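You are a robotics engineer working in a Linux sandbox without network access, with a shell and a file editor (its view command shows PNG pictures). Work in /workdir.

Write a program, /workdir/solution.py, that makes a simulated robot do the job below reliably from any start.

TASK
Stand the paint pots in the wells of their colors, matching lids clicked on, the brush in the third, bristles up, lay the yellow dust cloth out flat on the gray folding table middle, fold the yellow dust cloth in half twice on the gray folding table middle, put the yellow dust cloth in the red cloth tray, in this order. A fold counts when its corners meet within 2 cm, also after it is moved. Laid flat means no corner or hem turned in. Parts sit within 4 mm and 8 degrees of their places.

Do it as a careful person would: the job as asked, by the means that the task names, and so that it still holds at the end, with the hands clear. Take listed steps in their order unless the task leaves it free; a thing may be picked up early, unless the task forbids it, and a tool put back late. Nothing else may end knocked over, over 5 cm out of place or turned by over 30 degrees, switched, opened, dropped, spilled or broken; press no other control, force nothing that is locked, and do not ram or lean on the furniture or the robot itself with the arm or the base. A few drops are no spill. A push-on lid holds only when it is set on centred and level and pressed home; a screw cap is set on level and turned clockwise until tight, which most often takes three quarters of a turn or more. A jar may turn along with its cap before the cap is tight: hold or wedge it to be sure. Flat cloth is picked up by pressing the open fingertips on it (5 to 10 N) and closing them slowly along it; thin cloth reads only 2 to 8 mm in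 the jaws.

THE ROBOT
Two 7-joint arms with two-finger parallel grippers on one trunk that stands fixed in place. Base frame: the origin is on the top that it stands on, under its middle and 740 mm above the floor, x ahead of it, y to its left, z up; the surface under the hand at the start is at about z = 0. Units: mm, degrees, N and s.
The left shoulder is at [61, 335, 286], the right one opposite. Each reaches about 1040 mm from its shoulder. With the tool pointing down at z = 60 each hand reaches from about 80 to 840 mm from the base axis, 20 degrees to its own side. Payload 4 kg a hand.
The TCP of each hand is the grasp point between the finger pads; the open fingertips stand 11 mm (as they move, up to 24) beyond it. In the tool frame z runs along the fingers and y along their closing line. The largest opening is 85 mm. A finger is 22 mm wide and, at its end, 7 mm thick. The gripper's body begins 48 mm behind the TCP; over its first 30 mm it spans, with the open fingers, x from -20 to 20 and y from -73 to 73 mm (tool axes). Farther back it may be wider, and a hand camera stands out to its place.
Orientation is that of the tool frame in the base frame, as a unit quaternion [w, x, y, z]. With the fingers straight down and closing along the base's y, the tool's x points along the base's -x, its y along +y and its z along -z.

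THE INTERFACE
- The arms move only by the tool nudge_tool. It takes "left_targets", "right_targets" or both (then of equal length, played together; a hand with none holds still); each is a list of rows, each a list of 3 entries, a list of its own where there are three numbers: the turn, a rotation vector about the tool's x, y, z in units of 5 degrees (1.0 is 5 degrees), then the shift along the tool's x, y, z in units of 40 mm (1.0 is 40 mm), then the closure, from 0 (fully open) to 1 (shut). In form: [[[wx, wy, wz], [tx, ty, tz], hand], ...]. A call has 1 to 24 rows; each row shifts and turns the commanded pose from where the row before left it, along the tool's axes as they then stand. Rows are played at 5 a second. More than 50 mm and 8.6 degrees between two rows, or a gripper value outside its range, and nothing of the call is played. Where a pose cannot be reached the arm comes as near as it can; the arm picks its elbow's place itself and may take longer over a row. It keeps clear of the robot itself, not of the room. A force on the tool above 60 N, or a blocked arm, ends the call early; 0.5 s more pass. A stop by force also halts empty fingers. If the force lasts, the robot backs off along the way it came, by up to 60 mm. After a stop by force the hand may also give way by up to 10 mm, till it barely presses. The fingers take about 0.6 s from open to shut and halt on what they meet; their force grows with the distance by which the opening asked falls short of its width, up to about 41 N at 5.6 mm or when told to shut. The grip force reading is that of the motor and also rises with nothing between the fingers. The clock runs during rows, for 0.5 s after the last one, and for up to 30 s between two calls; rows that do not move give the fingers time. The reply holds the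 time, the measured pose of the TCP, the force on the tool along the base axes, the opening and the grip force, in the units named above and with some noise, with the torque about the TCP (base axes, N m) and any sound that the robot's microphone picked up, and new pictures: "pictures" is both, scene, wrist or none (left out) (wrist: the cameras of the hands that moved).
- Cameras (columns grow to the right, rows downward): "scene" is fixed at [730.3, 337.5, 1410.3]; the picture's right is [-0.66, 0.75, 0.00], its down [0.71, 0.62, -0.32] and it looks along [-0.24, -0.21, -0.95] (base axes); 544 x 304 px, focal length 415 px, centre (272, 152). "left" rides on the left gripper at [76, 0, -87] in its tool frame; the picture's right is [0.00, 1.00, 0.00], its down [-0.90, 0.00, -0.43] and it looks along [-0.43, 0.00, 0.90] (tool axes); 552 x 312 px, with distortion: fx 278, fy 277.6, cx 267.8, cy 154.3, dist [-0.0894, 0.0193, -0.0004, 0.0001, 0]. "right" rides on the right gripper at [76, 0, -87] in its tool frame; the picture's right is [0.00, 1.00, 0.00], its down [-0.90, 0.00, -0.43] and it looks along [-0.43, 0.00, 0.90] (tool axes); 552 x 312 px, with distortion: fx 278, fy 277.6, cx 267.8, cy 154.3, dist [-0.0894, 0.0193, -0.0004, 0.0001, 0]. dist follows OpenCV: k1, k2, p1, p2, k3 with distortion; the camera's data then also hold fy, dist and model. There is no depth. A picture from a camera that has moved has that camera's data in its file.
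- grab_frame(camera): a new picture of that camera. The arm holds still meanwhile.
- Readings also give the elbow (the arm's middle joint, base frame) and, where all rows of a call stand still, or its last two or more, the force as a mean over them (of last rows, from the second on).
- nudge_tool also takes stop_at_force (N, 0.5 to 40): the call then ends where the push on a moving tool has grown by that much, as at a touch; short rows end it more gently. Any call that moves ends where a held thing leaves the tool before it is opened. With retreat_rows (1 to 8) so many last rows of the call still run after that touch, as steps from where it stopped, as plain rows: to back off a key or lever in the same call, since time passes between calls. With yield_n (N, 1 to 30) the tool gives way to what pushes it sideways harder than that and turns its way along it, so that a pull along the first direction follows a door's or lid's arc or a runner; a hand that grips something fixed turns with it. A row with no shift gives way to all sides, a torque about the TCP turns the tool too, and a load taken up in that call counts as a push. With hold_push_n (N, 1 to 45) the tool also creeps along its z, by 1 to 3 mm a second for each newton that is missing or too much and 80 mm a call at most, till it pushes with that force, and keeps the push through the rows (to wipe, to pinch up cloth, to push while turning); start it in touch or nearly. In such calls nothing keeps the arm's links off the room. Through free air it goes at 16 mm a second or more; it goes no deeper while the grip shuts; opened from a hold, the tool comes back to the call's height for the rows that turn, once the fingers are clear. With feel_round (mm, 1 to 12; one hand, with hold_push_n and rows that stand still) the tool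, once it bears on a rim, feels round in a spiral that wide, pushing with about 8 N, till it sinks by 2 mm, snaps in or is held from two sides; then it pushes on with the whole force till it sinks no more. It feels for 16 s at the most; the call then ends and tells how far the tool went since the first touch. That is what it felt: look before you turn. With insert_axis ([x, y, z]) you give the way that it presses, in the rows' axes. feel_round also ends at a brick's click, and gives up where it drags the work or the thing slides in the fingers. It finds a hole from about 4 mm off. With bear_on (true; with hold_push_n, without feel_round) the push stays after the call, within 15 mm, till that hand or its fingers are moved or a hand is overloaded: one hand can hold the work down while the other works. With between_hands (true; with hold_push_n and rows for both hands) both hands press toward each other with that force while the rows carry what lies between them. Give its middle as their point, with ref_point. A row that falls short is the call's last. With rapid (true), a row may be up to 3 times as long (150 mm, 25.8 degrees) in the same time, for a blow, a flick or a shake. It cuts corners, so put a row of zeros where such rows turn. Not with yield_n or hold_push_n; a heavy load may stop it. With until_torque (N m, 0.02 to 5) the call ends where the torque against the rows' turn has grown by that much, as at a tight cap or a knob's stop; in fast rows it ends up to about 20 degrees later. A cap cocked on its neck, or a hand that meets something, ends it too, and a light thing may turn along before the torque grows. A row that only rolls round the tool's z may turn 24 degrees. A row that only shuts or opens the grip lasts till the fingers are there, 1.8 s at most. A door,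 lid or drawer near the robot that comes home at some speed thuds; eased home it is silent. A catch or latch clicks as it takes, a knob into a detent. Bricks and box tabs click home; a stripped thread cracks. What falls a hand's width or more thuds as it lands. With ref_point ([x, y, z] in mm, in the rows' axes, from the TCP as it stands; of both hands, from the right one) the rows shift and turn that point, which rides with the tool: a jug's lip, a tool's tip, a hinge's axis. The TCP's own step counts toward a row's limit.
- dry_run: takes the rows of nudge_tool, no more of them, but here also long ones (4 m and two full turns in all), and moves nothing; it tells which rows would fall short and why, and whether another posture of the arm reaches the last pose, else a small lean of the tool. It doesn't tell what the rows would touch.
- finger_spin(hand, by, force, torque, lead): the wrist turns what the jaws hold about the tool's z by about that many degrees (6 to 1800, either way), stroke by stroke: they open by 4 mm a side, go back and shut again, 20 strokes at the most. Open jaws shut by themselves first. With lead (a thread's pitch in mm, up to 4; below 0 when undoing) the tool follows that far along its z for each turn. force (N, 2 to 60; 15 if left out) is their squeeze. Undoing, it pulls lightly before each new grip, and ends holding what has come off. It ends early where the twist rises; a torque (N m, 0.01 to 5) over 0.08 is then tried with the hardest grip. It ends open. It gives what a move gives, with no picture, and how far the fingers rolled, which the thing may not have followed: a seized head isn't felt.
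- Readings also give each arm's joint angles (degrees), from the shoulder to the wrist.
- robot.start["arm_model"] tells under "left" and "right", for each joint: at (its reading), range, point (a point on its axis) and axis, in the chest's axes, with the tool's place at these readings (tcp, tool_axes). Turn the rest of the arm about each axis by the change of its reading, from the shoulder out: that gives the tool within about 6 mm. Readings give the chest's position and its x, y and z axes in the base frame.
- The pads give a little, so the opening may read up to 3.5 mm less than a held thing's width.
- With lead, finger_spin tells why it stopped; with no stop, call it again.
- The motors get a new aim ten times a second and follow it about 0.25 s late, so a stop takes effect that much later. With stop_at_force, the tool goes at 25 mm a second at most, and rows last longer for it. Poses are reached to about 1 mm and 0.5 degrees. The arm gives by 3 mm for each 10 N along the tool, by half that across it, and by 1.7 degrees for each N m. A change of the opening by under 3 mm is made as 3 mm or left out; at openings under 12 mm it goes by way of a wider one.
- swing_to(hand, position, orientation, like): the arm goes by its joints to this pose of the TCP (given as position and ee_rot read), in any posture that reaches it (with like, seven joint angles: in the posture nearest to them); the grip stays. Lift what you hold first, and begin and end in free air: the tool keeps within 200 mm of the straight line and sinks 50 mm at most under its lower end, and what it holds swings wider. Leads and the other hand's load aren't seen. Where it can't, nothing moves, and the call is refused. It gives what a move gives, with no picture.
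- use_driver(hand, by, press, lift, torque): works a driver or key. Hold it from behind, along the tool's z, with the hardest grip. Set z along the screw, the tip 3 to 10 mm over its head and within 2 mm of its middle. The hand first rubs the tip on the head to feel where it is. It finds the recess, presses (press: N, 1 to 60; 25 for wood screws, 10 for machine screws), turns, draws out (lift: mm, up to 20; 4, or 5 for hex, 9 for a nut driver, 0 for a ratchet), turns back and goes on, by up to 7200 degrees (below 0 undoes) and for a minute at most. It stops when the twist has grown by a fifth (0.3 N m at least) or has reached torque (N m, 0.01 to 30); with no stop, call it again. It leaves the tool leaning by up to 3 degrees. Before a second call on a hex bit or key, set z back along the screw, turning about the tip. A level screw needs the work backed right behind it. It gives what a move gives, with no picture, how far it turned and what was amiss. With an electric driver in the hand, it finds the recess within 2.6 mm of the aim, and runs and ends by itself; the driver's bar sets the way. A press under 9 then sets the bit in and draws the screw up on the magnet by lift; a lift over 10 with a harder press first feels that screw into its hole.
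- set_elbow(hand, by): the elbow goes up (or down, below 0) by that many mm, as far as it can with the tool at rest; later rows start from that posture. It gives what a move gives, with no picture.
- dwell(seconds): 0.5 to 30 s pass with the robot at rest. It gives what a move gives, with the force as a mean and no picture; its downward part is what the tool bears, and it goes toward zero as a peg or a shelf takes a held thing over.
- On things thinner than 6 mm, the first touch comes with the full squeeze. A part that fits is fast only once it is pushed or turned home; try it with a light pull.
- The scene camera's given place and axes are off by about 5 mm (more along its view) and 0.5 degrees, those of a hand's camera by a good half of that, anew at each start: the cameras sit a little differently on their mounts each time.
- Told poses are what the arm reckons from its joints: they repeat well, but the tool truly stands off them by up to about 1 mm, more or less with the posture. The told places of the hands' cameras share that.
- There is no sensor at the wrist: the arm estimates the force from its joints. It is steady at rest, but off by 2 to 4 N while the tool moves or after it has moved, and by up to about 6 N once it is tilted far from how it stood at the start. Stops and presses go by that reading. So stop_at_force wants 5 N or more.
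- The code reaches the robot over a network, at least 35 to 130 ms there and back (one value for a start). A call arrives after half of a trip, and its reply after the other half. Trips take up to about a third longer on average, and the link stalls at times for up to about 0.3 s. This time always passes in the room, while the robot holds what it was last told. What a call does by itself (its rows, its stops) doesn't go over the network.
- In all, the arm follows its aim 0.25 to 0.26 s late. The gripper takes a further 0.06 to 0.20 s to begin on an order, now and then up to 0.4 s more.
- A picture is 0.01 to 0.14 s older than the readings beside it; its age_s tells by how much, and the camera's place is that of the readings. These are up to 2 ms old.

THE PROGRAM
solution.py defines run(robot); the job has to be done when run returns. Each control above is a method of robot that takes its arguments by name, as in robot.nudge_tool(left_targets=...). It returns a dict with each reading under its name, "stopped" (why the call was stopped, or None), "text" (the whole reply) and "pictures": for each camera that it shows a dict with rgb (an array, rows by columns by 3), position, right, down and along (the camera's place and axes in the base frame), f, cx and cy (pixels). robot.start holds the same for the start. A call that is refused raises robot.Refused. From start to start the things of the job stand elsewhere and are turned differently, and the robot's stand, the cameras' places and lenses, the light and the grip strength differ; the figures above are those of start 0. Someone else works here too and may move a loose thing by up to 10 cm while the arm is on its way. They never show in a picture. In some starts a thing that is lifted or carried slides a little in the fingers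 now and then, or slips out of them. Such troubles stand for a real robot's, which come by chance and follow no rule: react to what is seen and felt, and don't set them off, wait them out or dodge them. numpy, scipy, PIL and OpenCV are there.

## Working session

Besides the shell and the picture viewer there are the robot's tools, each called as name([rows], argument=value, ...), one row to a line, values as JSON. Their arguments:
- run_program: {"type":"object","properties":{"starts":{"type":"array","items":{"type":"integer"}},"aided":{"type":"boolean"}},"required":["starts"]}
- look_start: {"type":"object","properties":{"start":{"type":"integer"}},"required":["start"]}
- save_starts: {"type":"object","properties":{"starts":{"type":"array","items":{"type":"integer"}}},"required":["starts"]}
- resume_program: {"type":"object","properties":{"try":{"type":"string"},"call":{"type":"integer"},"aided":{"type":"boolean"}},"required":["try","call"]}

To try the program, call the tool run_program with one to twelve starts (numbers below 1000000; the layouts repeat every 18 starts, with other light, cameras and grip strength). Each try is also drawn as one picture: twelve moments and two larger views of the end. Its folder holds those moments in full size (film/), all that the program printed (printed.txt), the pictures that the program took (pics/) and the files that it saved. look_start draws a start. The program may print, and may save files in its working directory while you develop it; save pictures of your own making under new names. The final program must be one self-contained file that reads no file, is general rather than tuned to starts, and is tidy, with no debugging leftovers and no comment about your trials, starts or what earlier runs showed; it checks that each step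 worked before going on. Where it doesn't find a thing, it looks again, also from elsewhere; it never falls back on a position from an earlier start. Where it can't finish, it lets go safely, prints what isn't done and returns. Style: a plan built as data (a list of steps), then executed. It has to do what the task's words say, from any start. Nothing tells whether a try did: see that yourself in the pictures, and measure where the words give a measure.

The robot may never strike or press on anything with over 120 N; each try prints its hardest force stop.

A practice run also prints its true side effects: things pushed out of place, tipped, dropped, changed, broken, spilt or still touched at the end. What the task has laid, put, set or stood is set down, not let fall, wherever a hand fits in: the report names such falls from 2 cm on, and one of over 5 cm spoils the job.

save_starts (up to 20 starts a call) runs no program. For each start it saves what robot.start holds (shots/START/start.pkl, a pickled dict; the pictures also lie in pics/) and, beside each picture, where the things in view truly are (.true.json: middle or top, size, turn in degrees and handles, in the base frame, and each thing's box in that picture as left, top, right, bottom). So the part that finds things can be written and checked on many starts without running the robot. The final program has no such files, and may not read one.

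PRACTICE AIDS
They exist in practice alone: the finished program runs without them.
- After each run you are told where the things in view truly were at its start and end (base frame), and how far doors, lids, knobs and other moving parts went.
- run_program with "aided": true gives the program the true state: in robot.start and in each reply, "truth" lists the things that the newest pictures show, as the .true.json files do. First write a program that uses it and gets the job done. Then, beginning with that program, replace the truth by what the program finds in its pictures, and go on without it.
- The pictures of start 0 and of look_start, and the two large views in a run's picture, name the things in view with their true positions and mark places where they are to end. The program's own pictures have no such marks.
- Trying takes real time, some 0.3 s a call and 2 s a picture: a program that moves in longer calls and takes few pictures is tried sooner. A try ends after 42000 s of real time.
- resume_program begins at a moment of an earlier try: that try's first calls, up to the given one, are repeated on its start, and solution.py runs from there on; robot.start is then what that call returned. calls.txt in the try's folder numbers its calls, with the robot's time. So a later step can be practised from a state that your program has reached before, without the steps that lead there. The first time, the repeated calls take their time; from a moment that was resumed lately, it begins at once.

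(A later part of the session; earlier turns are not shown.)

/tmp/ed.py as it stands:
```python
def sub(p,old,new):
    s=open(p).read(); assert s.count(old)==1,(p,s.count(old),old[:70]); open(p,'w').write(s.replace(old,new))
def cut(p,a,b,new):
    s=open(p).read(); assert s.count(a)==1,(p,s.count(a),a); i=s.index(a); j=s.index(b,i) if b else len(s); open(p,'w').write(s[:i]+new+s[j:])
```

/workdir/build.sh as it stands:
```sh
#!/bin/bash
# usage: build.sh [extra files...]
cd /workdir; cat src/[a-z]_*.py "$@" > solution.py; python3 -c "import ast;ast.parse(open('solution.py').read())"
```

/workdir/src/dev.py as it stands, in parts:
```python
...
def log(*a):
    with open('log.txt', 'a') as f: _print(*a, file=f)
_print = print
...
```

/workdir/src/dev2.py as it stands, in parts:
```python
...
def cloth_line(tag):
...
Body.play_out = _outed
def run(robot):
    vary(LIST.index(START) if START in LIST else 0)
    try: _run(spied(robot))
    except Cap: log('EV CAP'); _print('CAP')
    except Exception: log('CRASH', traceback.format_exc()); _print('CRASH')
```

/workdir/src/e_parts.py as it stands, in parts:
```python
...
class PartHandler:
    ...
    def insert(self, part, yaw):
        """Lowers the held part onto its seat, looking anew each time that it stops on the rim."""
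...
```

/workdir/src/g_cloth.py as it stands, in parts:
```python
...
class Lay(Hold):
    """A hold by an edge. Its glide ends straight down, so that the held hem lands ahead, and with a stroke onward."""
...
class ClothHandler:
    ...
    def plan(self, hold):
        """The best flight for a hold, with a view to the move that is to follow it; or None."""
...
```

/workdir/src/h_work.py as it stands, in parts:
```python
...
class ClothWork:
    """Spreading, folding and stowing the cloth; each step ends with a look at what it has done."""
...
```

```bash
cd /workdir && cat src/g_cloth.py
```

```text
# ---------------------------------------------------------------- handling the cloth
# Most moves with the cloth are of one kind: pinch it, let it hang, glide it onto the table and let go.
# Held by two corners it spreads out. Held by the ends of its middle line it falls in half, corner on corner.

MIDDLE_SIZE = 400.0
ROBOT_BLOCKS = [block((0, 0), (0, 0), 50, 60), block((0, 0), (42, 0), 32, 110),
                block((61, 335), (61, 335), 54, 300), block((61, -335), (61, -335), 54, 300)]


@dataclasses.dataclass
class Grip:
    """A place to pinch: the fingers close along the heading, give or take the play in degrees."""
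    xy: np.ndarray
    heading: float
    opening: float
    play: float = 0.0
    height: float = 2.0
    upright: float = 12.0       # the lean that costs one
    slant: float = None         # at a corner: from the heading to the line that halves the corner
    curled: bool = False        # at a corner: whether its tip is turned under


@dataclasses.dataclass
class Hold:
    """How the cloth hangs from its grips, and how it is to lie behind them when it has landed."""
    grips: list
    span: float                 # between the hands
    drop: float                 # from the fingertips down to the hem
    lead: float                 # of the cloth ahead of the hands
    width: float
    body: float = None          # held by an edge or a corner: the heading from there into the cloth
    lean: tuple = (0.0,)        # of the fingers, in the last keys
    strict: float = 12.0        # the miss of that lean that costs one
    rear: tuple = (0.0, 0.0)    # toward the side that had better trail, as long as the cost of its leading
    bias: float = 0.0           # of the pinches, toward the side that will trail
    stray: float = 25.0         # the cost of landing wholly outside the table's middle
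    nearest: float = 0.0        # the least x that is sought for the middle of the landed cloth
    then: object = None         # from a flight to the holds that may come next, the likeliest first
    after: object = None        # from a flight to the further cost of how it leaves the cloth
    EXACT = 0                   # in so many last keys the lean has to be the wished one

    @property
    def length(self):
        return self.drop + self.lead

    @property
    def glide(self):
        """Rows of distance ahead and height of the fingertips that lay the cloth out behind them, hem first."""
        drop = self.drop
        return np.array([(0, drop + 18), (70, drop - 22), (drop / 2 + 58, drop / 2), (drop + 14, 32), (drop + 36, 18)])


class Lay(Hold):
    """A hold by an edge. Its glide ends straight down, so that the held hem lands ahead, and with a stroke onward."""
    OVER, SLANT, BACK, PULL, LEAN, EXACT = 28.0, -4.0, 22.0, 2.8, 28.0, 2

    @property
    def length(self):
        return self.drop + self.lead + 20

    @property
    def glide(self):
        drop, end = self.drop, self.drop + 32
        return np.vstack([super().glide[:3], (drop + 10, self.OVER + 16), (end, self.OVER),
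                          (end + self.SLANT, 10), (end + self.SLANT, 5), (end + 35, 5)])


@dataclasses.dataclass
class Flight:
    """A planned move: each hand's grip and its keys from the pinch on, and how the cloth lands."""
    cost: float
    hold: Hold
    grips: dict
    keys: dict
    course: float
    ahead: np.ndarray           # at the pinch: toward the side of the cloth that will lead
    shape: np.ndarray           # the landed cloth's corners, the two by the hands first

    def part(self, first, last=None):
        return [keys[first:last] for keys in self.keys.values()]


class ClothHandler:
    """Plans and makes single moves with the cloth."""

    def __init__(self, scene):
        self.scene, self.body = scene, scene.body

    # ------------------------------------------------------------ planning

    @staticmethod
    def pinch_ways(hand, grip):
        """The ways down onto a grip, with their costs."""
        ways, costs = [], []
        for turn in (0.0, -grip.play, grip.play)[:3 if grip.play else 1]:
            for yaw in hand.yaws(grip.xy, grip.heading + 90 + turn):
                for lean in (0, -4, 4, -10, 10, -20, 20):
                    low = tip_pose(grip.xy + heading(yaw) * lean * 0.4, grip.height + abs(lean) * 0.17, yaw,
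                                   heading(yaw) * lean, grip.opening)
                    ways.append([moved(low, dz=SAFE_HEIGHT), moved(low, dz=40), low])
                    costs.append((turn / 15) ** 2 + (lean / grip.upright) ** 2)
        return np.array(ways), np.array(costs)

    def pinches(self, grips, keep=3):
        """The cheapest ways to take the grips, no two alike in their wrists' turns: (cost, {hand: (grip, pose)})."""
        body, found = self.body, []
        for hands in itertools.permutations(body.hands):
            options = [self.pinch_ways(hand, grip) for hand, grip in zip(hands, grips)]
            options += [(np.array([[body.rest_pose(hands[1])] * 3]), 0.0)] * (2 - len(grips))
            trials = [Rehearsal(hand, ways, body.blocks(), steps=1) for hand, (ways, _) in zip(hands, options)]
            costs = [trial.cost + extra for trial, (_, extra) in zip(trials, options)]
            picks = np.array(list(itertools.product(*[np.argsort(cost)[:10] for cost in costs])))
            gaps = gap_between(trials[0].balls[picks[:, 0]], COARSE_RADII, trials[1].balls[picks[:, 1]], COARSE_RADII)
            total = sum(cost[pick] for cost, pick in zip(costs, picks.T)) + 2 * tightest(gaps, 10, 45)
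            seen = []
            for i in np.argsort(total):
                lows = np.array([trial.ways[pick, -1] for trial, pick in zip(trials, picks[i])])
                if total[i] < FORBIDDEN and all(abs(lows[:, 3] - other).max() > 90 for other in seen):
                    seen.append(lows[:, 3])
                    found.append((float(total[i]), dict(zip(hands, zip(grips, lows)))))
        return sorted(found, key=lambda option: option[0])[:keep]

    def ease(self, grips):
        """The cost of taking these grips."""
        return min([FORBIDDEN] + [cost for cost, _ in self.pinches(grips, 1)])

    def outside(self, corners):
        """The share of a rectangle that lies outside the table's middle."""
        u, v = (share.reshape(-1, 1) for share in np.meshgrid(*[np.linspace(0.03, 0.97, 12)] * 2))
        points = corners[..., :1, :] + u * (corners[..., 1:2, :] - corners[..., :1, :]) \
            + v * (corners[..., 3:, :] - corners[..., :1, :])
        return np.clip((abs(points - self.scene.middle).max(-1) - MIDDLE_SIZE / 2) / 24 + 0.5, 0, 1).mean(-1)

    def room(self, points):
        """How far these places on the table are from the robot and from all that stands there."""
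        tray = self.scene.tray
        beside = (abs(spun(points - tray.xy, -tray.yaw)) - (tray.LENGTH / 2, tray.WIDTH / 2)).max(-1)
        return np.minimum(plan_gap(points, np.array(ROBOT_BLOCKS + self.body.things())).min(-1), beside)

    def landings(self, hold):
        """Places to land the cloth on: rows of cost, the hands' last x and y, and their course; and the cloth's corners."""
        shifts = np.array([(x, y) for x in range(-40, 161, 20) for y in range(-120, 121, 30)], float)
        centres = np.maximum(self.scene.middle, (hold.nearest, -math.inf)) + shifts
        along, aside = np.linspace(20 - hold.glide[-1, 0], hold.lead + 6, 21), np.linspace(-0.5, 0.5, 17) * hold.width
        swept = np.array([*itertools.product(along, aside[::8]), *itertools.product(along[::10], aside)])
        rows, corners = [], []
        for course in range(-180, 180, 15):
            ends = centres + heading(course) * (hold.length / 2 - hold.lead)
            shapes = centres[:, None] + rectangle((0, 0), course, hold.length, hold.width)
            cost = hold.stray * self.outside(shapes) + (shifts ** 2).sum(1) / 130 ** 2 \
                + 2 * squeeze(self.room(ends[:, None] + spun(swept, course)).min(1), 4, 25)
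            best = np.argsort(cost)[[0, 1, 2, 4, 7, 11, 17, 25]]
            rows.append(np.c_[cost[best], ends[best], np.full(len(best), course)]), corners.append(shapes[best])
        rows, corners = np.vstack(rows), np.vstack(corners)
        return rows[rows[:, 0] < FORBIDDEN], corners[rows[:, 0] < FORBIDDEN]

    @staticmethod
    def ways(hold, taken, ends, courses):
        """For each landing, each hand's keys from the pinch to the end of the glide, and how far the cloth turns."""
        glide, places = hold.glide, np.array([grip.xy for grip, _ in taken.values()])
        centre = places.mean(0)
        line = bearing(places[0] - places[-1]) if len(places) == 2 else hold.body + 90
        if hold.body is None:
            turns = wrap(courses - line - 90, 180)
        else:
            ahead = line + 90 + 180 * (abs(wrap(line + 90 - hold.body)) < 90)
            turns = wrap(courses - ahead)
        onward = np.array([heading(course) for course in courses])
        shares = np.r_[0, 0, 0.33, 0.67, [1] * (1 + len(glide))]
        ways = {}
        for (hand, (grip, low)), side in zip(taken.items(), (1, -1) if len(places) == 2 else (0,)):
            half = np.array([[heading(line + turn * share) * side for share in shares] for turn in turns])
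            keys = np.zeros(half.shape[:2] + (7,))
            keys[:, :, :2] = centre + (ends - onward * glide[-1, 0] - centre)[:, None] * shares[:, None] + half * hold.span / 2
            keys[:, 5:, :2] += onward[:, None] * glide[:, :1]
            keys[:, 0, :2] = grip.xy
            keys[:, :, 2] = np.r_[max(min(110.0, hold.drop / 2), tip_of(low)[2]), [hold.drop + 45] * 4, glide[:, 1]]
            twist = 0.0
            if grip.slant is not None:
                twist = wrap(bearing(-heading(line) * side - heading(ahead)) - grip.heading - grip.slant)
            keys[:, :, 3] = low[3] + turns[:, None] * shares + twist * np.r_[0, 0.5, [1] * (3 + len(glide))]
            ways[hand] = keys
        wishes = onward[:, None] * np.r_[[0] * (len(shares) - len(hold.lean)), hold.lean][:, None]
        leans = easy_leans({hand: keys[:, :, :3].reshape(-1, 3) for hand, keys in ways.items()}, wishes.reshape(-1, 2))
        for hand, (grip, low) in taken.items():
            keys = ways[hand]
            misses, last = leans[hand].reshape(wishes.shape) - wishes, len(shares) - hold.EXACT
            misses[:, last:] *= np.maximum(0, 1 - 6 / (np.linalg.norm(misses[:, last:], axis=2, keepdims=True) + 1e-9))
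            keys[:, :, 4:6] = wishes + misses
            keys[:, 0, 4:6] = (keys[:, 0, 4:6] + low[4:6]) / 2
            ways[hand] = np.concatenate([np.tile(low, (len(turns), 1, 1)), by_tips(keys)], 1)
            ways[hand][:, :2, :2] -= hold.bias * np.array([[heading(angle)] for angle in courses - turns])
        return ways, turns

    def flights(self, hold, pinches=None):
        """The flights that can be made with a hold, the easiest first."""
        pinches = pinches or self.pinches(hold.grips)
        rows, shapes = self.landings(hold) if pinches else ((), ())
        flights = []
        for cost, taken in pinches if len(rows) else ():
            ways, turns = self.ways(hold, taken, rows[:, 1:3], rows[:, 3])
            ahead = np.array([heading(angle) for angle in rows[:, 3] - turns])
            total = cost + rows[:, 0] + (turns / 120) ** 2 + np.maximum(0, ahead @ hold.rear)
            easy, onward = np.ones(len(rows), bool), np.array([heading(course) for course in rows[:, 3]])
            for hand, keys in ways.items():
                leans = (keys[:, -len(hold.lean):, 4:6] * onward[:, None]).sum(2)
                total += (((leans - hold.lean) / hold.strict) ** 2).mean(1)
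                if hold.EXACT:
                    total += 1.5 * np.maximum(leans[:, -1], 0) + np.linalg.norm(keys[:, -1, 4:6], axis=1) / 3
                azimuth = np.degrees(np.arctan2(*(keys[:, :, 1::-1] - hand.model.shoulder[1::-1]).transpose(2, 0, 1)))
                easy &= abs(keys[:, :, 3] - azimuth).max(1) < 185
            ranks = ((rows[:, 3] == rows[:, 3:]) & (total < total[:, None])).sum(1)
            picks = np.flatnonzero(easy)[np.argsort((total + 0.8 * ranks)[easy])[:52]]
            strains = self.body.rate({hand: keys[picks] for hand, keys in ways.items()}) if len(picks) else ()
            flights += [(Flight(total[i] + strain, hold, {hand: grip for hand, (grip, _) in taken.items()},
                                {hand: keys[i] for hand, keys in ways.items()}, rows[i, 3], ahead[i], shapes[i]), strain)
                        for i, strain in zip(picks, strains)]
        flights.sort(key=lambda pair: pair[0].cost)
        for flight, strain in flights[:3] if flights and flights[0][0].cost >= FORBIDDEN else ():
            eased, flight.keys = self.body.polish(flight.keys, np.r_[[0.02] * (len(hold.glide) + 4), 0.1, 0.3])
            flight.cost += eased - strain
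        return sorted((flight for flight, _ in flights if flight.cost < FORBIDDEN), key=lambda flight: flight.cost)

    def plan(self, hold):
        """The best flight for a hold, with a view to the move that is to follow it; or None."""
        tried = []
        for flight in self.flights(hold):
            if flight.cost >= min([FORBIDDEN] + [other.cost - 0.3 for other in tried]) or len(tried) == 16:
                break
            if all(abs(flight.shape - other.shape).max() > 45 for other in tried):
                flight.cost += hold.after(flight) if hold.after else 0
                if hold.then:
                    flight.cost += min(FORBIDDEN / 2, max(self.ease(following.grips) for following in hold.then(flight)))
                tried.append(flight)
        tried.sort(key=lambda flight: flight.cost)
        best = None
        for flight in tried[:5]:
            if best and best.cost < flight.cost + 1.5:
                break
            if hold.then and flight.cost < FORBIDDEN / 2:
                following = self.flights(hold.then(flight)[0])
                flight.cost += min(following[0].cost, FORBIDDEN / 4) * 0.7 if following else FORBIDDEN / 2
            best = flight if not best or flight.cost < best.cost else best
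        return best

    # ------------------------------------------------------------ moving

    def press(self, lows, force):
        """Sets the fingertips on the cloth at these poses; a hand with none keeps out of the way."""
        body = self.body
        body.travel({hand: moved(lows[hand], dz=SAFE_HEIGHT) if hand in lows else body.rest_pose(hand) for hand in body.hands})
        body.play_out(Path(*lows).to(*[moved(low, dz=14) for low in lows.values()]))
        for hand in lows:
            hand.aim = moved(hand.pose, opening=hand.aim[6])
        body.play_out(Path(*lows).to(*[moved(low, dz=1) for low in lows.values()], rows=2))
        self.bear_down(list(lows), force)

    def bear_down(self, hands, force):
        self.body.play(Path(*hands).to(*[hand.braced(force) for hand in hands], rows=3).wait(1), hold_push_n=force)

    def slide_jaws(self, hands, openings, force, stroke=(0.0, 0.0)):
        """Opens or closes the fingers step by step while their tips stay pressed on the cloth.

        The tips reach out as they close, and the hand makes room for that a row late, so that the push never drops."""
        path, step = Path(*hands), np.array(stroke) / len(openings)
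        rises = 0.6 * np.diff(tip_reach(np.r_[hands[0].aim[6], openings]))
        for opening, rise in zip(openings, rises if rises.sum() < 0 else np.r_[0.3, rises]):
            path.to(*[moved(p, step, rise, opening) for p in path.ends()])
        self.body.play(path.wait(2) if step.any() else path, hold_push_n=force)

    def rise_to(self, hands, height, speed):
        self.body.play_out(Path(*hands).to(*[moved(hand.aim, dz=height - tip_of(hand.aim)[2]) for hand in hands], speed=speed))

    def pinch(self, flight, force):
        """Pinches the cloth up and lifts it a little; gives the thickness in each of the hold's grips."""
        hands, opening = list(flight.keys), flight.hold.grips[0].opening
        self.press({hand: keys[0] for hand, keys in flight.keys.items()}, force)
        self.slide_jaws(hands, [*np.linspace(opening, 14, max(2, round(opening / 16)))[1:], 0.0], force)
        self.rise_to(hands, 26, 60)
        return np.array([hand.opening for hand in hands])

    def put_back(self, flight, opening):
        """Undoes a pinch: the fingers draw the cloth flat again as they open."""
        hands = list(flight.keys)
        self.rise_to(hands, 4, 60)
        self.bear_down(hands, 7)
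        self.slide_jaws(hands, np.linspace(14, opening, round(opening / 14)), 7)
        self.rise_to(hands, 35, 90)

    def hang(self, flight):
        """Lifts the pinched cloth and draws the hands apart, a hem till it is taut. The rest of the flight keeps that span."""
        hands, wide = list(flight.keys), [keys[2] for keys in flight.keys.values()]
        by_hem = isinstance(flight.hold, Lay)
        slack = max(-8.0 * by_hem, flight.hold.span - apart(flight.hold.grips[0].xy, flight.hold.grips[-1].xy))
        line = unit((tip_of(wide[0]) - tip_of(wide[-1]))[:2])

        def widened(by):
            return [moved(p, side * line * by / 2) for p, side in zip(wide, (1, -1))]

        def tension():
            return float((hands[-1].force - hands[0].force)[:2] @ line / 2)

        self.body.play_out(Path(*hands).through(flight.part(1, 2), 130).through([[p] for p in widened(-slack)], 190).wait(1))
        if len(hands) < 2:
            return
        gain, idle = -min(slack, 16) * by_hem, None
        if slack + gain > 8 and self.body.play(Path(*hands).to(*widened(gain), speed=14), stop_at_force=12):
            gain = apart(*[tip_of(hand.pose) for hand in hands]) - flight.hold.span - 8
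        for gain in np.arange(gain, min(gain + 37, 25), 4) if by_hem else ():
            self.body.play_out(Path(*hands).to(*widened(gain)).wait(3))
            idle = np.clip(tension(), 0, 4) if idle is None else idle
            if tension() - idle > Lay.PULL:
                break
        self.change_span(flight, gain)

    def change_span(self, flight, gain):
        """Fits the rest of a flight to the span that the cloth has allowed. With a much shorter one it is planned anew."""
        first, second = flight.part(2)
        lines = (first - second)[:, :2] / np.linalg.norm((first - second)[:, :2], axis=1, keepdims=True)
        first[:, :2] += lines * gain / 2
        second[:, :2] -= lines * gain / 2
        if gain < -14:
            taken = {hand: (flight.grips[hand], keys[0]) for hand, keys in flight.keys.items()}
            others = self.flights(dataclasses.replace(flight.hold, span=flight.hold.span + gain), [(0.0, taken)])
            if not others:
                raise Trouble("the cloth is held too short to be laid out")
            flight.keys, flight.course, flight.shape = others[0].keys, others[0].course, others[0].shape

    def glide(self, flight):
        """Lets the pinched cloth hang, and lays it out behind the hands."""
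        hands = list(flight.keys)
        self.hang(flight)
        self.body.raise_elbows(hands, 15)
        self.body.play_out(Path(*hands).through(flight.part(2, 7), 190).wait(4))
        self.body.raise_elbows(hands, 12)
        self.body.play_out(Path(*hands).through(flight.part(7, 9), 150).through(flight.part(9, 11), 90))

    def let_go(self, flight):
        """Lets go of a crease and draws the fingers off it."""
        path = Path(*flight.keys).grip(36, 2).wait(1)
        self.body.play_out(path.to(*[moved(p, heading(flight.course) * 40, 30) for p in path.ends()], speed=80).up(70))

    def set_down(self, flight):
        """Lands the held hem. The fingers open, pressed on it, as they stroke onward, and so draw the pinches flat.

        A curled tip is first wiped open on the table. Where the arms have no room for all this, the hem is just let go."""
        body, hands, onward = self.body, list(flight.keys), heading(flight.course)
        body.raise_elbows(hands, 9)
        path = Path(*hands)
        if body.foresee({hand: np.vstack([hand.aim, keys[-3:]]) for hand, keys in flight.keys.items()})[1].min() < 14:
            body.play_out(path.grip(44, 3).up(100))
            return
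        if any(grip.curled for grip in flight.grips.values()):
            path.to(*[moved(keys[-3], -onward * Lay.BACK, -1) for keys in flight.keys.values()], speed=60)
        landed = [moved(keys[-2], dz=np.linalg.norm(keys[-2, 4:6]) * 0.17) for keys in flight.keys.values()]
        body.play_out(path.through(flight.part(-3, -2), 60).to(*landed, speed=60).wait(1))
        self.bear_down(hands, 9)
        self.slide_jaws(hands, np.linspace(12, 44, 5), 9, onward * np.diff(flight.hold.glide[-2:, 0]))
        body.play_out(Path(*hands).up(30, speed=90).up(70))

    def pat(self, spots, outward, height=2.0, sweep=0.0):
        """Presses the cloth flat with the shut fingertips, spot after spot. They sweep outward so far before they press."""
        body, options = self.body, []
        for hand in body.hands:
            ways, costs = [], []
            for yaw, lean, aside in itertools.product(hand.yaws(spots[0], bearing(outward) + 90), (0, -10, 10, -20, 20), (0, -5, 5)):
                lows = [tip_pose(spot, height + abs(aside) * 0.19, yaw, outward * lean + across(outward) * aside)
                        for spot in (spots[0], spots[-1])]
                first = moved(lows[0], -outward * sweep)
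                ways.append([moved(first, dz=SAFE_HEIGHT), first, *lows, moved(lows[1], dz=SAFE_HEIGHT)])
                costs.append((lean / 14) ** 2 + (aside / 4) ** 2 + abs(yaw - hand.aim[3]) / 180)
            costs = body.rate({hand: np.array(ways)}) + costs
            options.append((costs.min() + (hand is body.right), hand, ways[np.argmin(costs)]))
        cost, hand, way = min(options, key=lambda option: option[0])
        if cost >= FORBIDDEN:
            for part in np.array_split(spots, 2) if len(spots) > 2 else ():
                self.pat(part, outward, height, sweep)
            return
        body.travel({other: way[0] if other is hand else body.rest_pose(other) for other in body.hands})
        path = Path(hand)
        for low in np.linspace(way[2], way[3], len(spots)):
            first = moved(low, -outward * sweep)
            body.play_out(path.to(moved(first, dz=26)).through([[moved(first, dz=3), moved(low, dz=3)]], 60))
            body.play(Path(hand).wait(5), hold_push_n=14)
            path = Path(hand).to(moved(low, dz=26))
        body.play_out(path.up(100))

    def drag(self, corners, goal):
        """Slides a folded cloth, with the open fingertips pressed on its middle, till its corners lie at the goal."""
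        hand, start, end = self.body.left, corners.mean(0), goal.mean(0)
        diagonal = bearing(corners[3] - corners[1])
        shares, ways, costs = np.linspace(0, 1, 7), [], []
        least = wrap(bearing(goal[3] - goal[1]) - diagonal)
        for bow, late, yaw, lean, whole in itertools.product((0, 0.12, -0.1, -0.2), (0.0, 0.35), hand.yaws(start, diagonal, 45),
                                                             (0, -8, 8, -16, 16), (least, least + 360)[:1 + (least < -90)]):
            places = start + np.outer(shares, end - start) + np.outer(np.sin(np.pi * shares ** 0.7), across(end - start) * bow)
            turns = whole * np.clip((shares - late) / 0.6, 0, 1)
            room = self.room(np.array([place + spun(corners - start, turn) for place, turn in zip(places, turns)]))
            ways.append([pose(place, 7 + abs(lean) * 0.17, yaw + turn, heading(yaw + turn) * lean, 80) for place, turn in zip(places, turns)])
            costs.append(abs(bow) * 8 + abs(lean) / 4 + late + abs(whole) / 90 + abs(wrap(yaw - diagonal - 90, 180)) / 20
                         + 3 * np.minimum(squeeze(room[1:].min(), 0, 30), 20))
        ways = by_tips(ways)
        costs = self.body.rate({hand: ways}) + costs
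        if costs.min() >= FORBIDDEN:
            raise Trouble("no way to slide the cloth")
        way = ways[np.argmin(costs)]
        self.press({hand: way[0]}, 9)
        self.body.play(Path(hand).through([way[1:] + np.eye(7)[2] * (hand.aim[2] - way[0, 2])], 90).wait(1), hold_push_n=9)
        self.body.play_out(Path(hand).up(30, speed=80).up(70))
```

```bash
cd /workdir && cat src/f_sheet.py; cat ev3.sh; cat /tmp/t_dev.py
```

```text
# ---------------------------------------------------------------- seeing the cloth

CLOTH = np.array([333.0, 272.0])


def fit_line(points):
    """A point on the line through these points, its direction, and how far they stray from it."""
    dx, dy, x, y = cv2.fitLine(np.float32(points), cv2.DIST_HUBER, 0.7, 0.01, 0.01)[:, 0].astype(float)
    along = np.array([dx, dy]) * np.sign(np.array([dx, dy]) @ (points[-1] - points[0]))
    return np.array([x, y]), along, float(np.std((points - (x, y)) @ across(along)))


def crossing(first, second):
    normal = across(second[1])
    return first[0] + first[1] * ((second[0] - first[0]) @ normal) / (first[1] @ normal + 1e-9)


def side_lengths(corners):
    return np.linalg.norm(np.roll(corners, -1, 0) - corners, axis=1)


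def is_yellow(colours):
    red, blue = colours[..., 1], colours[..., 2]
    return (blue < -0.52) & (red < 0.6) & (red < -0.45 * blue)


def wings(view, hand, line):
    """How far a cloth that is pinched across its middle reaches along a line and against it: mostly, and at the most."""
    tip, out, aside, reaches = tip_of(hand.pose)[:2], np.arange(40.0, 190), np.arange(-44.0, 45, 2), []
    for way in (line, -line):
        places = tip + out[:, None] * way + aside[:, None, None] * across(line)
        colours, seen = view.at(np.dstack([places, np.full(places.shape[:2], 3.0)]))
        cloth = opened(is_yellow(colours) & seen, 1)
        ends = [out[row].max() for row in cloth if row.sum() > 50]
        reaches.append(np.percentile(ends, (50, 92)) if len(ends) > 4 else (math.nan, math.nan))
    return np.array(reaches)


@dataclasses.dataclass(eq=False)
class Corner:
    """A point of the outline that may be one of the cloth's corners."""
    xy: np.ndarray
    sides: tuple                # the headings in which the outline leaves it, anticlockwise and clockwise
    index: int = 0
    trust: float = 1.0
    curled: bool = False        # whether its very tip is turned under


class Sheet:
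    """The cloth as one picture shows it from above: its outline runs anticlockwise, a point to each mm."""

    def __init__(self, view, near, reach=330, z=2.0):
        self.grid, colours, seen = view.plan(z, near, reach, 1.0)
        self.shade = colours[..., 0]
        red, blue = colours[..., 1], colours[..., 2]
        yellow = is_yellow(colours) & seen
        sheen = (blue < -0.27) & (red < -0.5 * blue) & (red > 0) & (self.shade > 0) & seen
        sheen &= closed(yellow, 12) | closed(yellow | opened(sheen & ~yellow, 4), 5)
        found = blobs(opened(closed(yellow | sheen, 2), 2), 2500)
        if not found:
            raise Trouble("the cloth is not in sight")
        self.mask = ndimage.binary_fill_holes(found[0])
        border = max(cv2.findContours(self.mask.astype(np.uint8), cv2.RETR_EXTERNAL, cv2.CHAIN_APPROX_NONE)[0], key=len)[:, 0]
        self.whole = ndimage.minimum_filter(seen, 9, mode="constant")[border[:, 1], border[:, 0]].mean() > 0.985
        points = ndimage.gaussian_filter1d(self.grid[border[:, 1], border[:, 0]], 1.5, axis=0, mode="wrap")
        points = points[::int(np.sign(cv2.contourArea(np.float32(points), True)))]
        run = np.r_[0, np.cumsum(np.linalg.norm(np.diff(points, axis=0), axis=1))]
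        self.outline = np.array([np.interp(np.arange(run[-1]), run, column) for column in points.T]).T
        self.area, self.centre = float(self.mask.sum()), self.grid[self.mask].mean(0)

    def stretch(self, first, last):
        return self.outline.take(np.arange(first, last), 0, mode="wrap")

    def quad(self):
        """The four-sided figure that fits the outline; its first side is a long one."""
        box = rectangle(*box_round(self.outline))[::-1]
        box = np.roll(box, int(apart(box[0], box[1]) < apart(box[1], box[2])), 0)
        lines = []
        for a, b in zip(box, np.roll(box, -1, 0)):
            along, depth = ((self.outline - a) @ np.c_[unit(b - a), across(unit(b - a))]).T
            mine = (depth < 45) & (along > 14) & (along < apart(a, b) - 14)
            lines.append(fit_line(self.outline[mine][np.argsort(along[mine])]) if mine.sum() > 20 else (a, unit(b - a)))
        return np.array([crossing(lines[i - 1], lines[i]) for i in range(4)])

    def strays(self):
        """How far the outline strays from its four-sided figure, in mm: along the sides, and at each corner."""
        quad = self.quad()
        sides = np.array([block(a, b, 0, 0) for a, b in zip(quad, np.roll(quad, 1, 0))])
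        reach, off = np.linalg.norm(self.outline[:, None] - quad, axis=2), plan_gap(self.outline, sides).min(1)
        return off[reach.min(1) > 30].max(), np.maximum(reach.min(0) - 2, (off[:, None] * (reach <= 30)).max(0))

    def flaws(self, size):
        """How far the outline is from a rectangle of this size, in mm: in length, in width, along its sides, at its corners."""
        along, corners = self.strays()
        return np.r_[abs(side_lengths(self.quad()).reshape(2, 2) - size).max(0), along, corners.max()]

    def fits(self, size, *limits):
        return bool(np.all(self.flaws(size) < limits))

    @property
    def folded(self):
        """Whether it is small and square like a cloth that is folded."""
        return self.area < 0.6 * np.prod(CLOTH) and self.area > 0.88 * np.prod(box_round(self.outline)[2:])

    def roughness(self, region):
        """The steepest changes of shade within a region, in per cent for each mm."""
        slopes = np.hypot(*np.gradient(cv2.GaussianBlur(self.shade, (0, 0), 1.8)))
        return 100 * float(np.percentile(slopes[region], 97)) if region.any() else math.inf

    def inside(self, margin):
        return cv2.distanceTransform(self.mask.astype(np.uint8), cv2.DIST_L2, 3) > margin

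    def corners(self):
        """The outline's points that look most like a corner lying flat: sharp, square, straight-sided and smooth."""
        before, after = (np.roll(self.outline, step, 0) - self.outline for step in (14, -14))
        angles = np.degrees(np.arctan2(after[:, 0] * before[:, 1] - after[:, 1] * before[:, 0], (after * before).sum(1))) % 360
        inside, corners = self.inside(4), []
        for i in np.flatnonzero((angles == ndimage.minimum_filter1d(angles, 41, mode="wrap")) & (angles < 135)):
            first, second = fit_line(self.stretch(i - 30, i - 4)), fit_line(self.stretch(i + 5, i + 31))
            angle = 180 - wrap(bearing(second[1]) - bearing(first[1]))
            blunt = min(apart(crossing(first, second), self.outline[i]), 8.0)
            inward = bearing(second[1] - first[1])
            rough = self.roughness(inside & (np.linalg.norm(self.grid - self.outline[i], axis=2) < 42))
            doubt = ((angle - 90) / 22) ** 2 + (max(0.0, blunt - 2) / 2.5) ** 2 + ((first[2] + second[2]) / 1.2) ** 2 \
                + min(3.0, (rough / 2.5) ** 2)
            corners.append(Corner(self.outline[i] - heading(inward) * min(blunt, 2.5),
                                  (bearing(second[1]), bearing(-first[1])), i, math.exp(-doubt / 2)))
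        return sorted(corners, key=lambda corner: -corner.trust)

    def hem_end(self, index, last):
        """A plain point of the outline, to stand in for the first or the last corner of a hem."""
        along = bearing(fit_line(self.stretch(index - 15, index + 16))[1]) + 90 * last
        return Corner(self.outline[index % len(self.outline)], (along, along + 90), index, 0.04)

    def hems(self):
        """Stretches of the outline that may each be one hem: how likely that is, its two ends, and its true length."""
        corners, round_it, hems = self.corners()[:6], len(self.outline), []
        pairs = list(itertools.permutations(corners, 2))
        for corner in corners[:3]:
            pairs += [(corner, self.hem_end(corner.index + 220, True)), (self.hem_end(corner.index - 220, False), corner)]
        sides = (self.quad() - np.roll(self.quad(), 1, 0)) * (self.area > 0.65 * np.prod(CLOTH))
        before, after = (np.roll(self.outline, step, 0) for step in (40, -40))
        chords = (after - before) / np.linalg.norm(after - before, axis=1, keepdims=True)
        dents = ((self.outline - before) * chords[:, ::-1] * [-1, 1]).sum(1)
        for a, b in pairs:
            gap, length = apart(a.xy, b.xy), (b.index - a.index) % round_it
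            if gap < 110 or length > 420:
                continue
            side = CLOTH[int(length < 305 and abs(sides @ unit(b.xy - a.xy)).max() < 292)]
            dent = max(0.0, dents.take(np.arange(a.index + 25, a.index + length - 25), mode="wrap").max() - 3)
            between = max([0.0] + [corner.trust for corner in corners if 20 < (corner.index - a.index) % round_it < length - 20])
            worth = math.sqrt(max(a.trust, 0.005) * max(b.trust, 0.005)) * min(1.0, length / 200) ** 2 \
                + 0.3 * math.exp(-((gap - side) / 16) ** 2) * (length < gap * 1.04 and a in corners and b in corners)
            worth *= (1.0 if side == CLOTH[1] else 0.6 * math.exp(-(max(0, length - 345) / 30) ** 2)) \
                / (1 + (dent / 9) ** 2) / (1 + (between / 0.25) ** 2)
            hems.append((worth, a, b, side if min(a.trust, b.trust) > 0.1 and length > 160 else min(side, length)))
        return [hem for hem in hems if hem[3] > 210]

    def curled_hems(self, held):
        """Where the cloth lies open but for the tip of a corner, other than the ones last held: the hems that end there."""
        quad = self.quad()
        quad, flaws = (values[::int(np.sign(cv2.contourArea(np.float32(quad), True)))] for values in (quad, self.strays()[1]))
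        corners = [Corner(xy, (bearing(quad[(i + 1) % 4] - xy), bearing(quad[i - 1] - xy)),
                          curled=flaw > 8.5 and all(apart(xy, other) > 70 for other in held))
                   for i, (xy, flaw) in enumerate(zip(quad, flaws))]
        return [((0.4, 1.0)[short] * (a.curled + b.curled), a, b, CLOTH[short]) for a, b in zip(corners, corners[1:] + corners[:1])
                for short in [int(apart(a.xy, b.xy) < 295)] if (a.curled or b.curled) and self.fits(CLOTH, 22, 16, 12, 28)]
#!/bin/bash
run=$1; shift
for s in "$@"; do echo "== $s L$((s%18))"; grep -E "^(EV|PRINT|CRASH)" runs/${run}_start$s/log.txt | sed 's/^EV //' | grep -vE "^[0-9]+ (glide|pat|drag) |^stow" | awk '/ pinch /{sub(/ \|.*/,"")} /change_span/{printf "   %s %s", $4, $6; getline; } {print}' | sed -E 's/ open [0-9.]+ top/ t/; s/ cost / $/; s/ span / s/; s/ z \[[-0-9,]*\]//; s/ 0[123]:[0-9]{3}//g; s/ [12][23]:[0-9]{3}//g; s/ +\|/|/; s/ +$//' | cut -c1-150; done
import sys,os
sys.path.insert(0,'/workdir')
src=open('/workdir/t_fake.py').read().replace("src=open('solution.py').read()","src=open('solution.py').read()").replace("b=Body(r);","os.chdir('/tmp/fk'); b=Body(M['spied'](r));").replace("sc.shoot=V","sc.shoot=lambda:(b.robot.grab_frame('left'),V())[1]")
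os.makedirs('/tmp/fk',exist_ok=True)
exec(src)
```

```bash
cd /workdir && cat > src/x13.py <<'EOF'
LIST = [97, 98, 99, 100, 101, 103, 104, 105, 106, 107, 108, 109]
CAP = 1200
def vary(V):
    ClothWork.SECOND_INSETS = ((16, 14), (36, 14))[V % 2]
    Lay.BACK = (22.0, 0.0)[V // 2 % 2]
    log('VARY', ClothWork.SECOND_INSETS, Lay.BACK)
EOF
python3 - <<'EOF'
import sys; sys.path.insert(0,'/tmp')
from ed import *
sub('src/dev2.py', """def run(robot):
    vary(""", """_execute = execute
def execute(plan, body):
    undone = _execute(plan, body)
    while not undone:
        log('EV', round(body.reply['clock']), 'ALL DONE', cloth_line('|')); _print('ALL DONE at', body.reply['clock'])
        if body.reply['clock'] > CAP - 200: break
        undone = _execute(plan[6:], body)
    return undone
def run(robot):
    vary(""")
EOF
./build.sh src/dev.py src/x13.py src/dev2.py && for n in 7 9; do timeout 250 python3 /tmp/t_dev.py $n 2>&1 | tail -4; done; cp -r src old/src_028; grep -n "press<" t_*.py | head
```

```text
7  [200 150] 293 s | 2c s304 3@35 1@34: 12 at [250 150] c60 o0.05 7s | 2c s243: 9 at [230 120] c-45 o0.05 14s | fold: 5 at [280 150] c-15 o0.00 5s | fold: 3 at [240  90] c45 o0.00 2s | tray:1
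9  [150  50] 242 s | 2c s243 2@32 3@33: 17 at [230  80] c-45 o0.13 4s | fold: 5 at [230  80] c-15 o0.00 7s | fold: 2 at [210 -10] c60 o0.00 3s | tray:2
t_f1.py:14:        j=next(k for k in range(i,0,-1) if re.match(r'\[[\d.]+\] press<',L[k]) and 'hold_push' in L[k])
t_f3.py:16:        if re.match(r'\[[\d.]+\] press<(pinch|gather|take|fold|exper)',l) and 'hold_push_n' in l and n is not None and L[i+2][:6] in ('     r','     l'):
t_f4.py:14:            if L[j].startswith('[') and any(k in L[j] for k in ('slide_jaws','rise_to','press<')):
t_f6.py:18:        if not (re.match(r'\[[\d.]+\] press<',l) and 'hold_push' in l and len(hs)==2 and C is not None): continue
t_f7.py:18:        if not (re.match(r'\[[\d.]+\] press<',l) and 'hold_push' in l and len(hs)==2 and C is not None): continue
t_f7.py:22:        m=next((m for m in range(n+1,len(calls)) if re.search('let_go|put_back|press<',calls[m][0])),None)
t_seq.py:14:            if 'press<pinch' in l and 'hold_push' in l:
```

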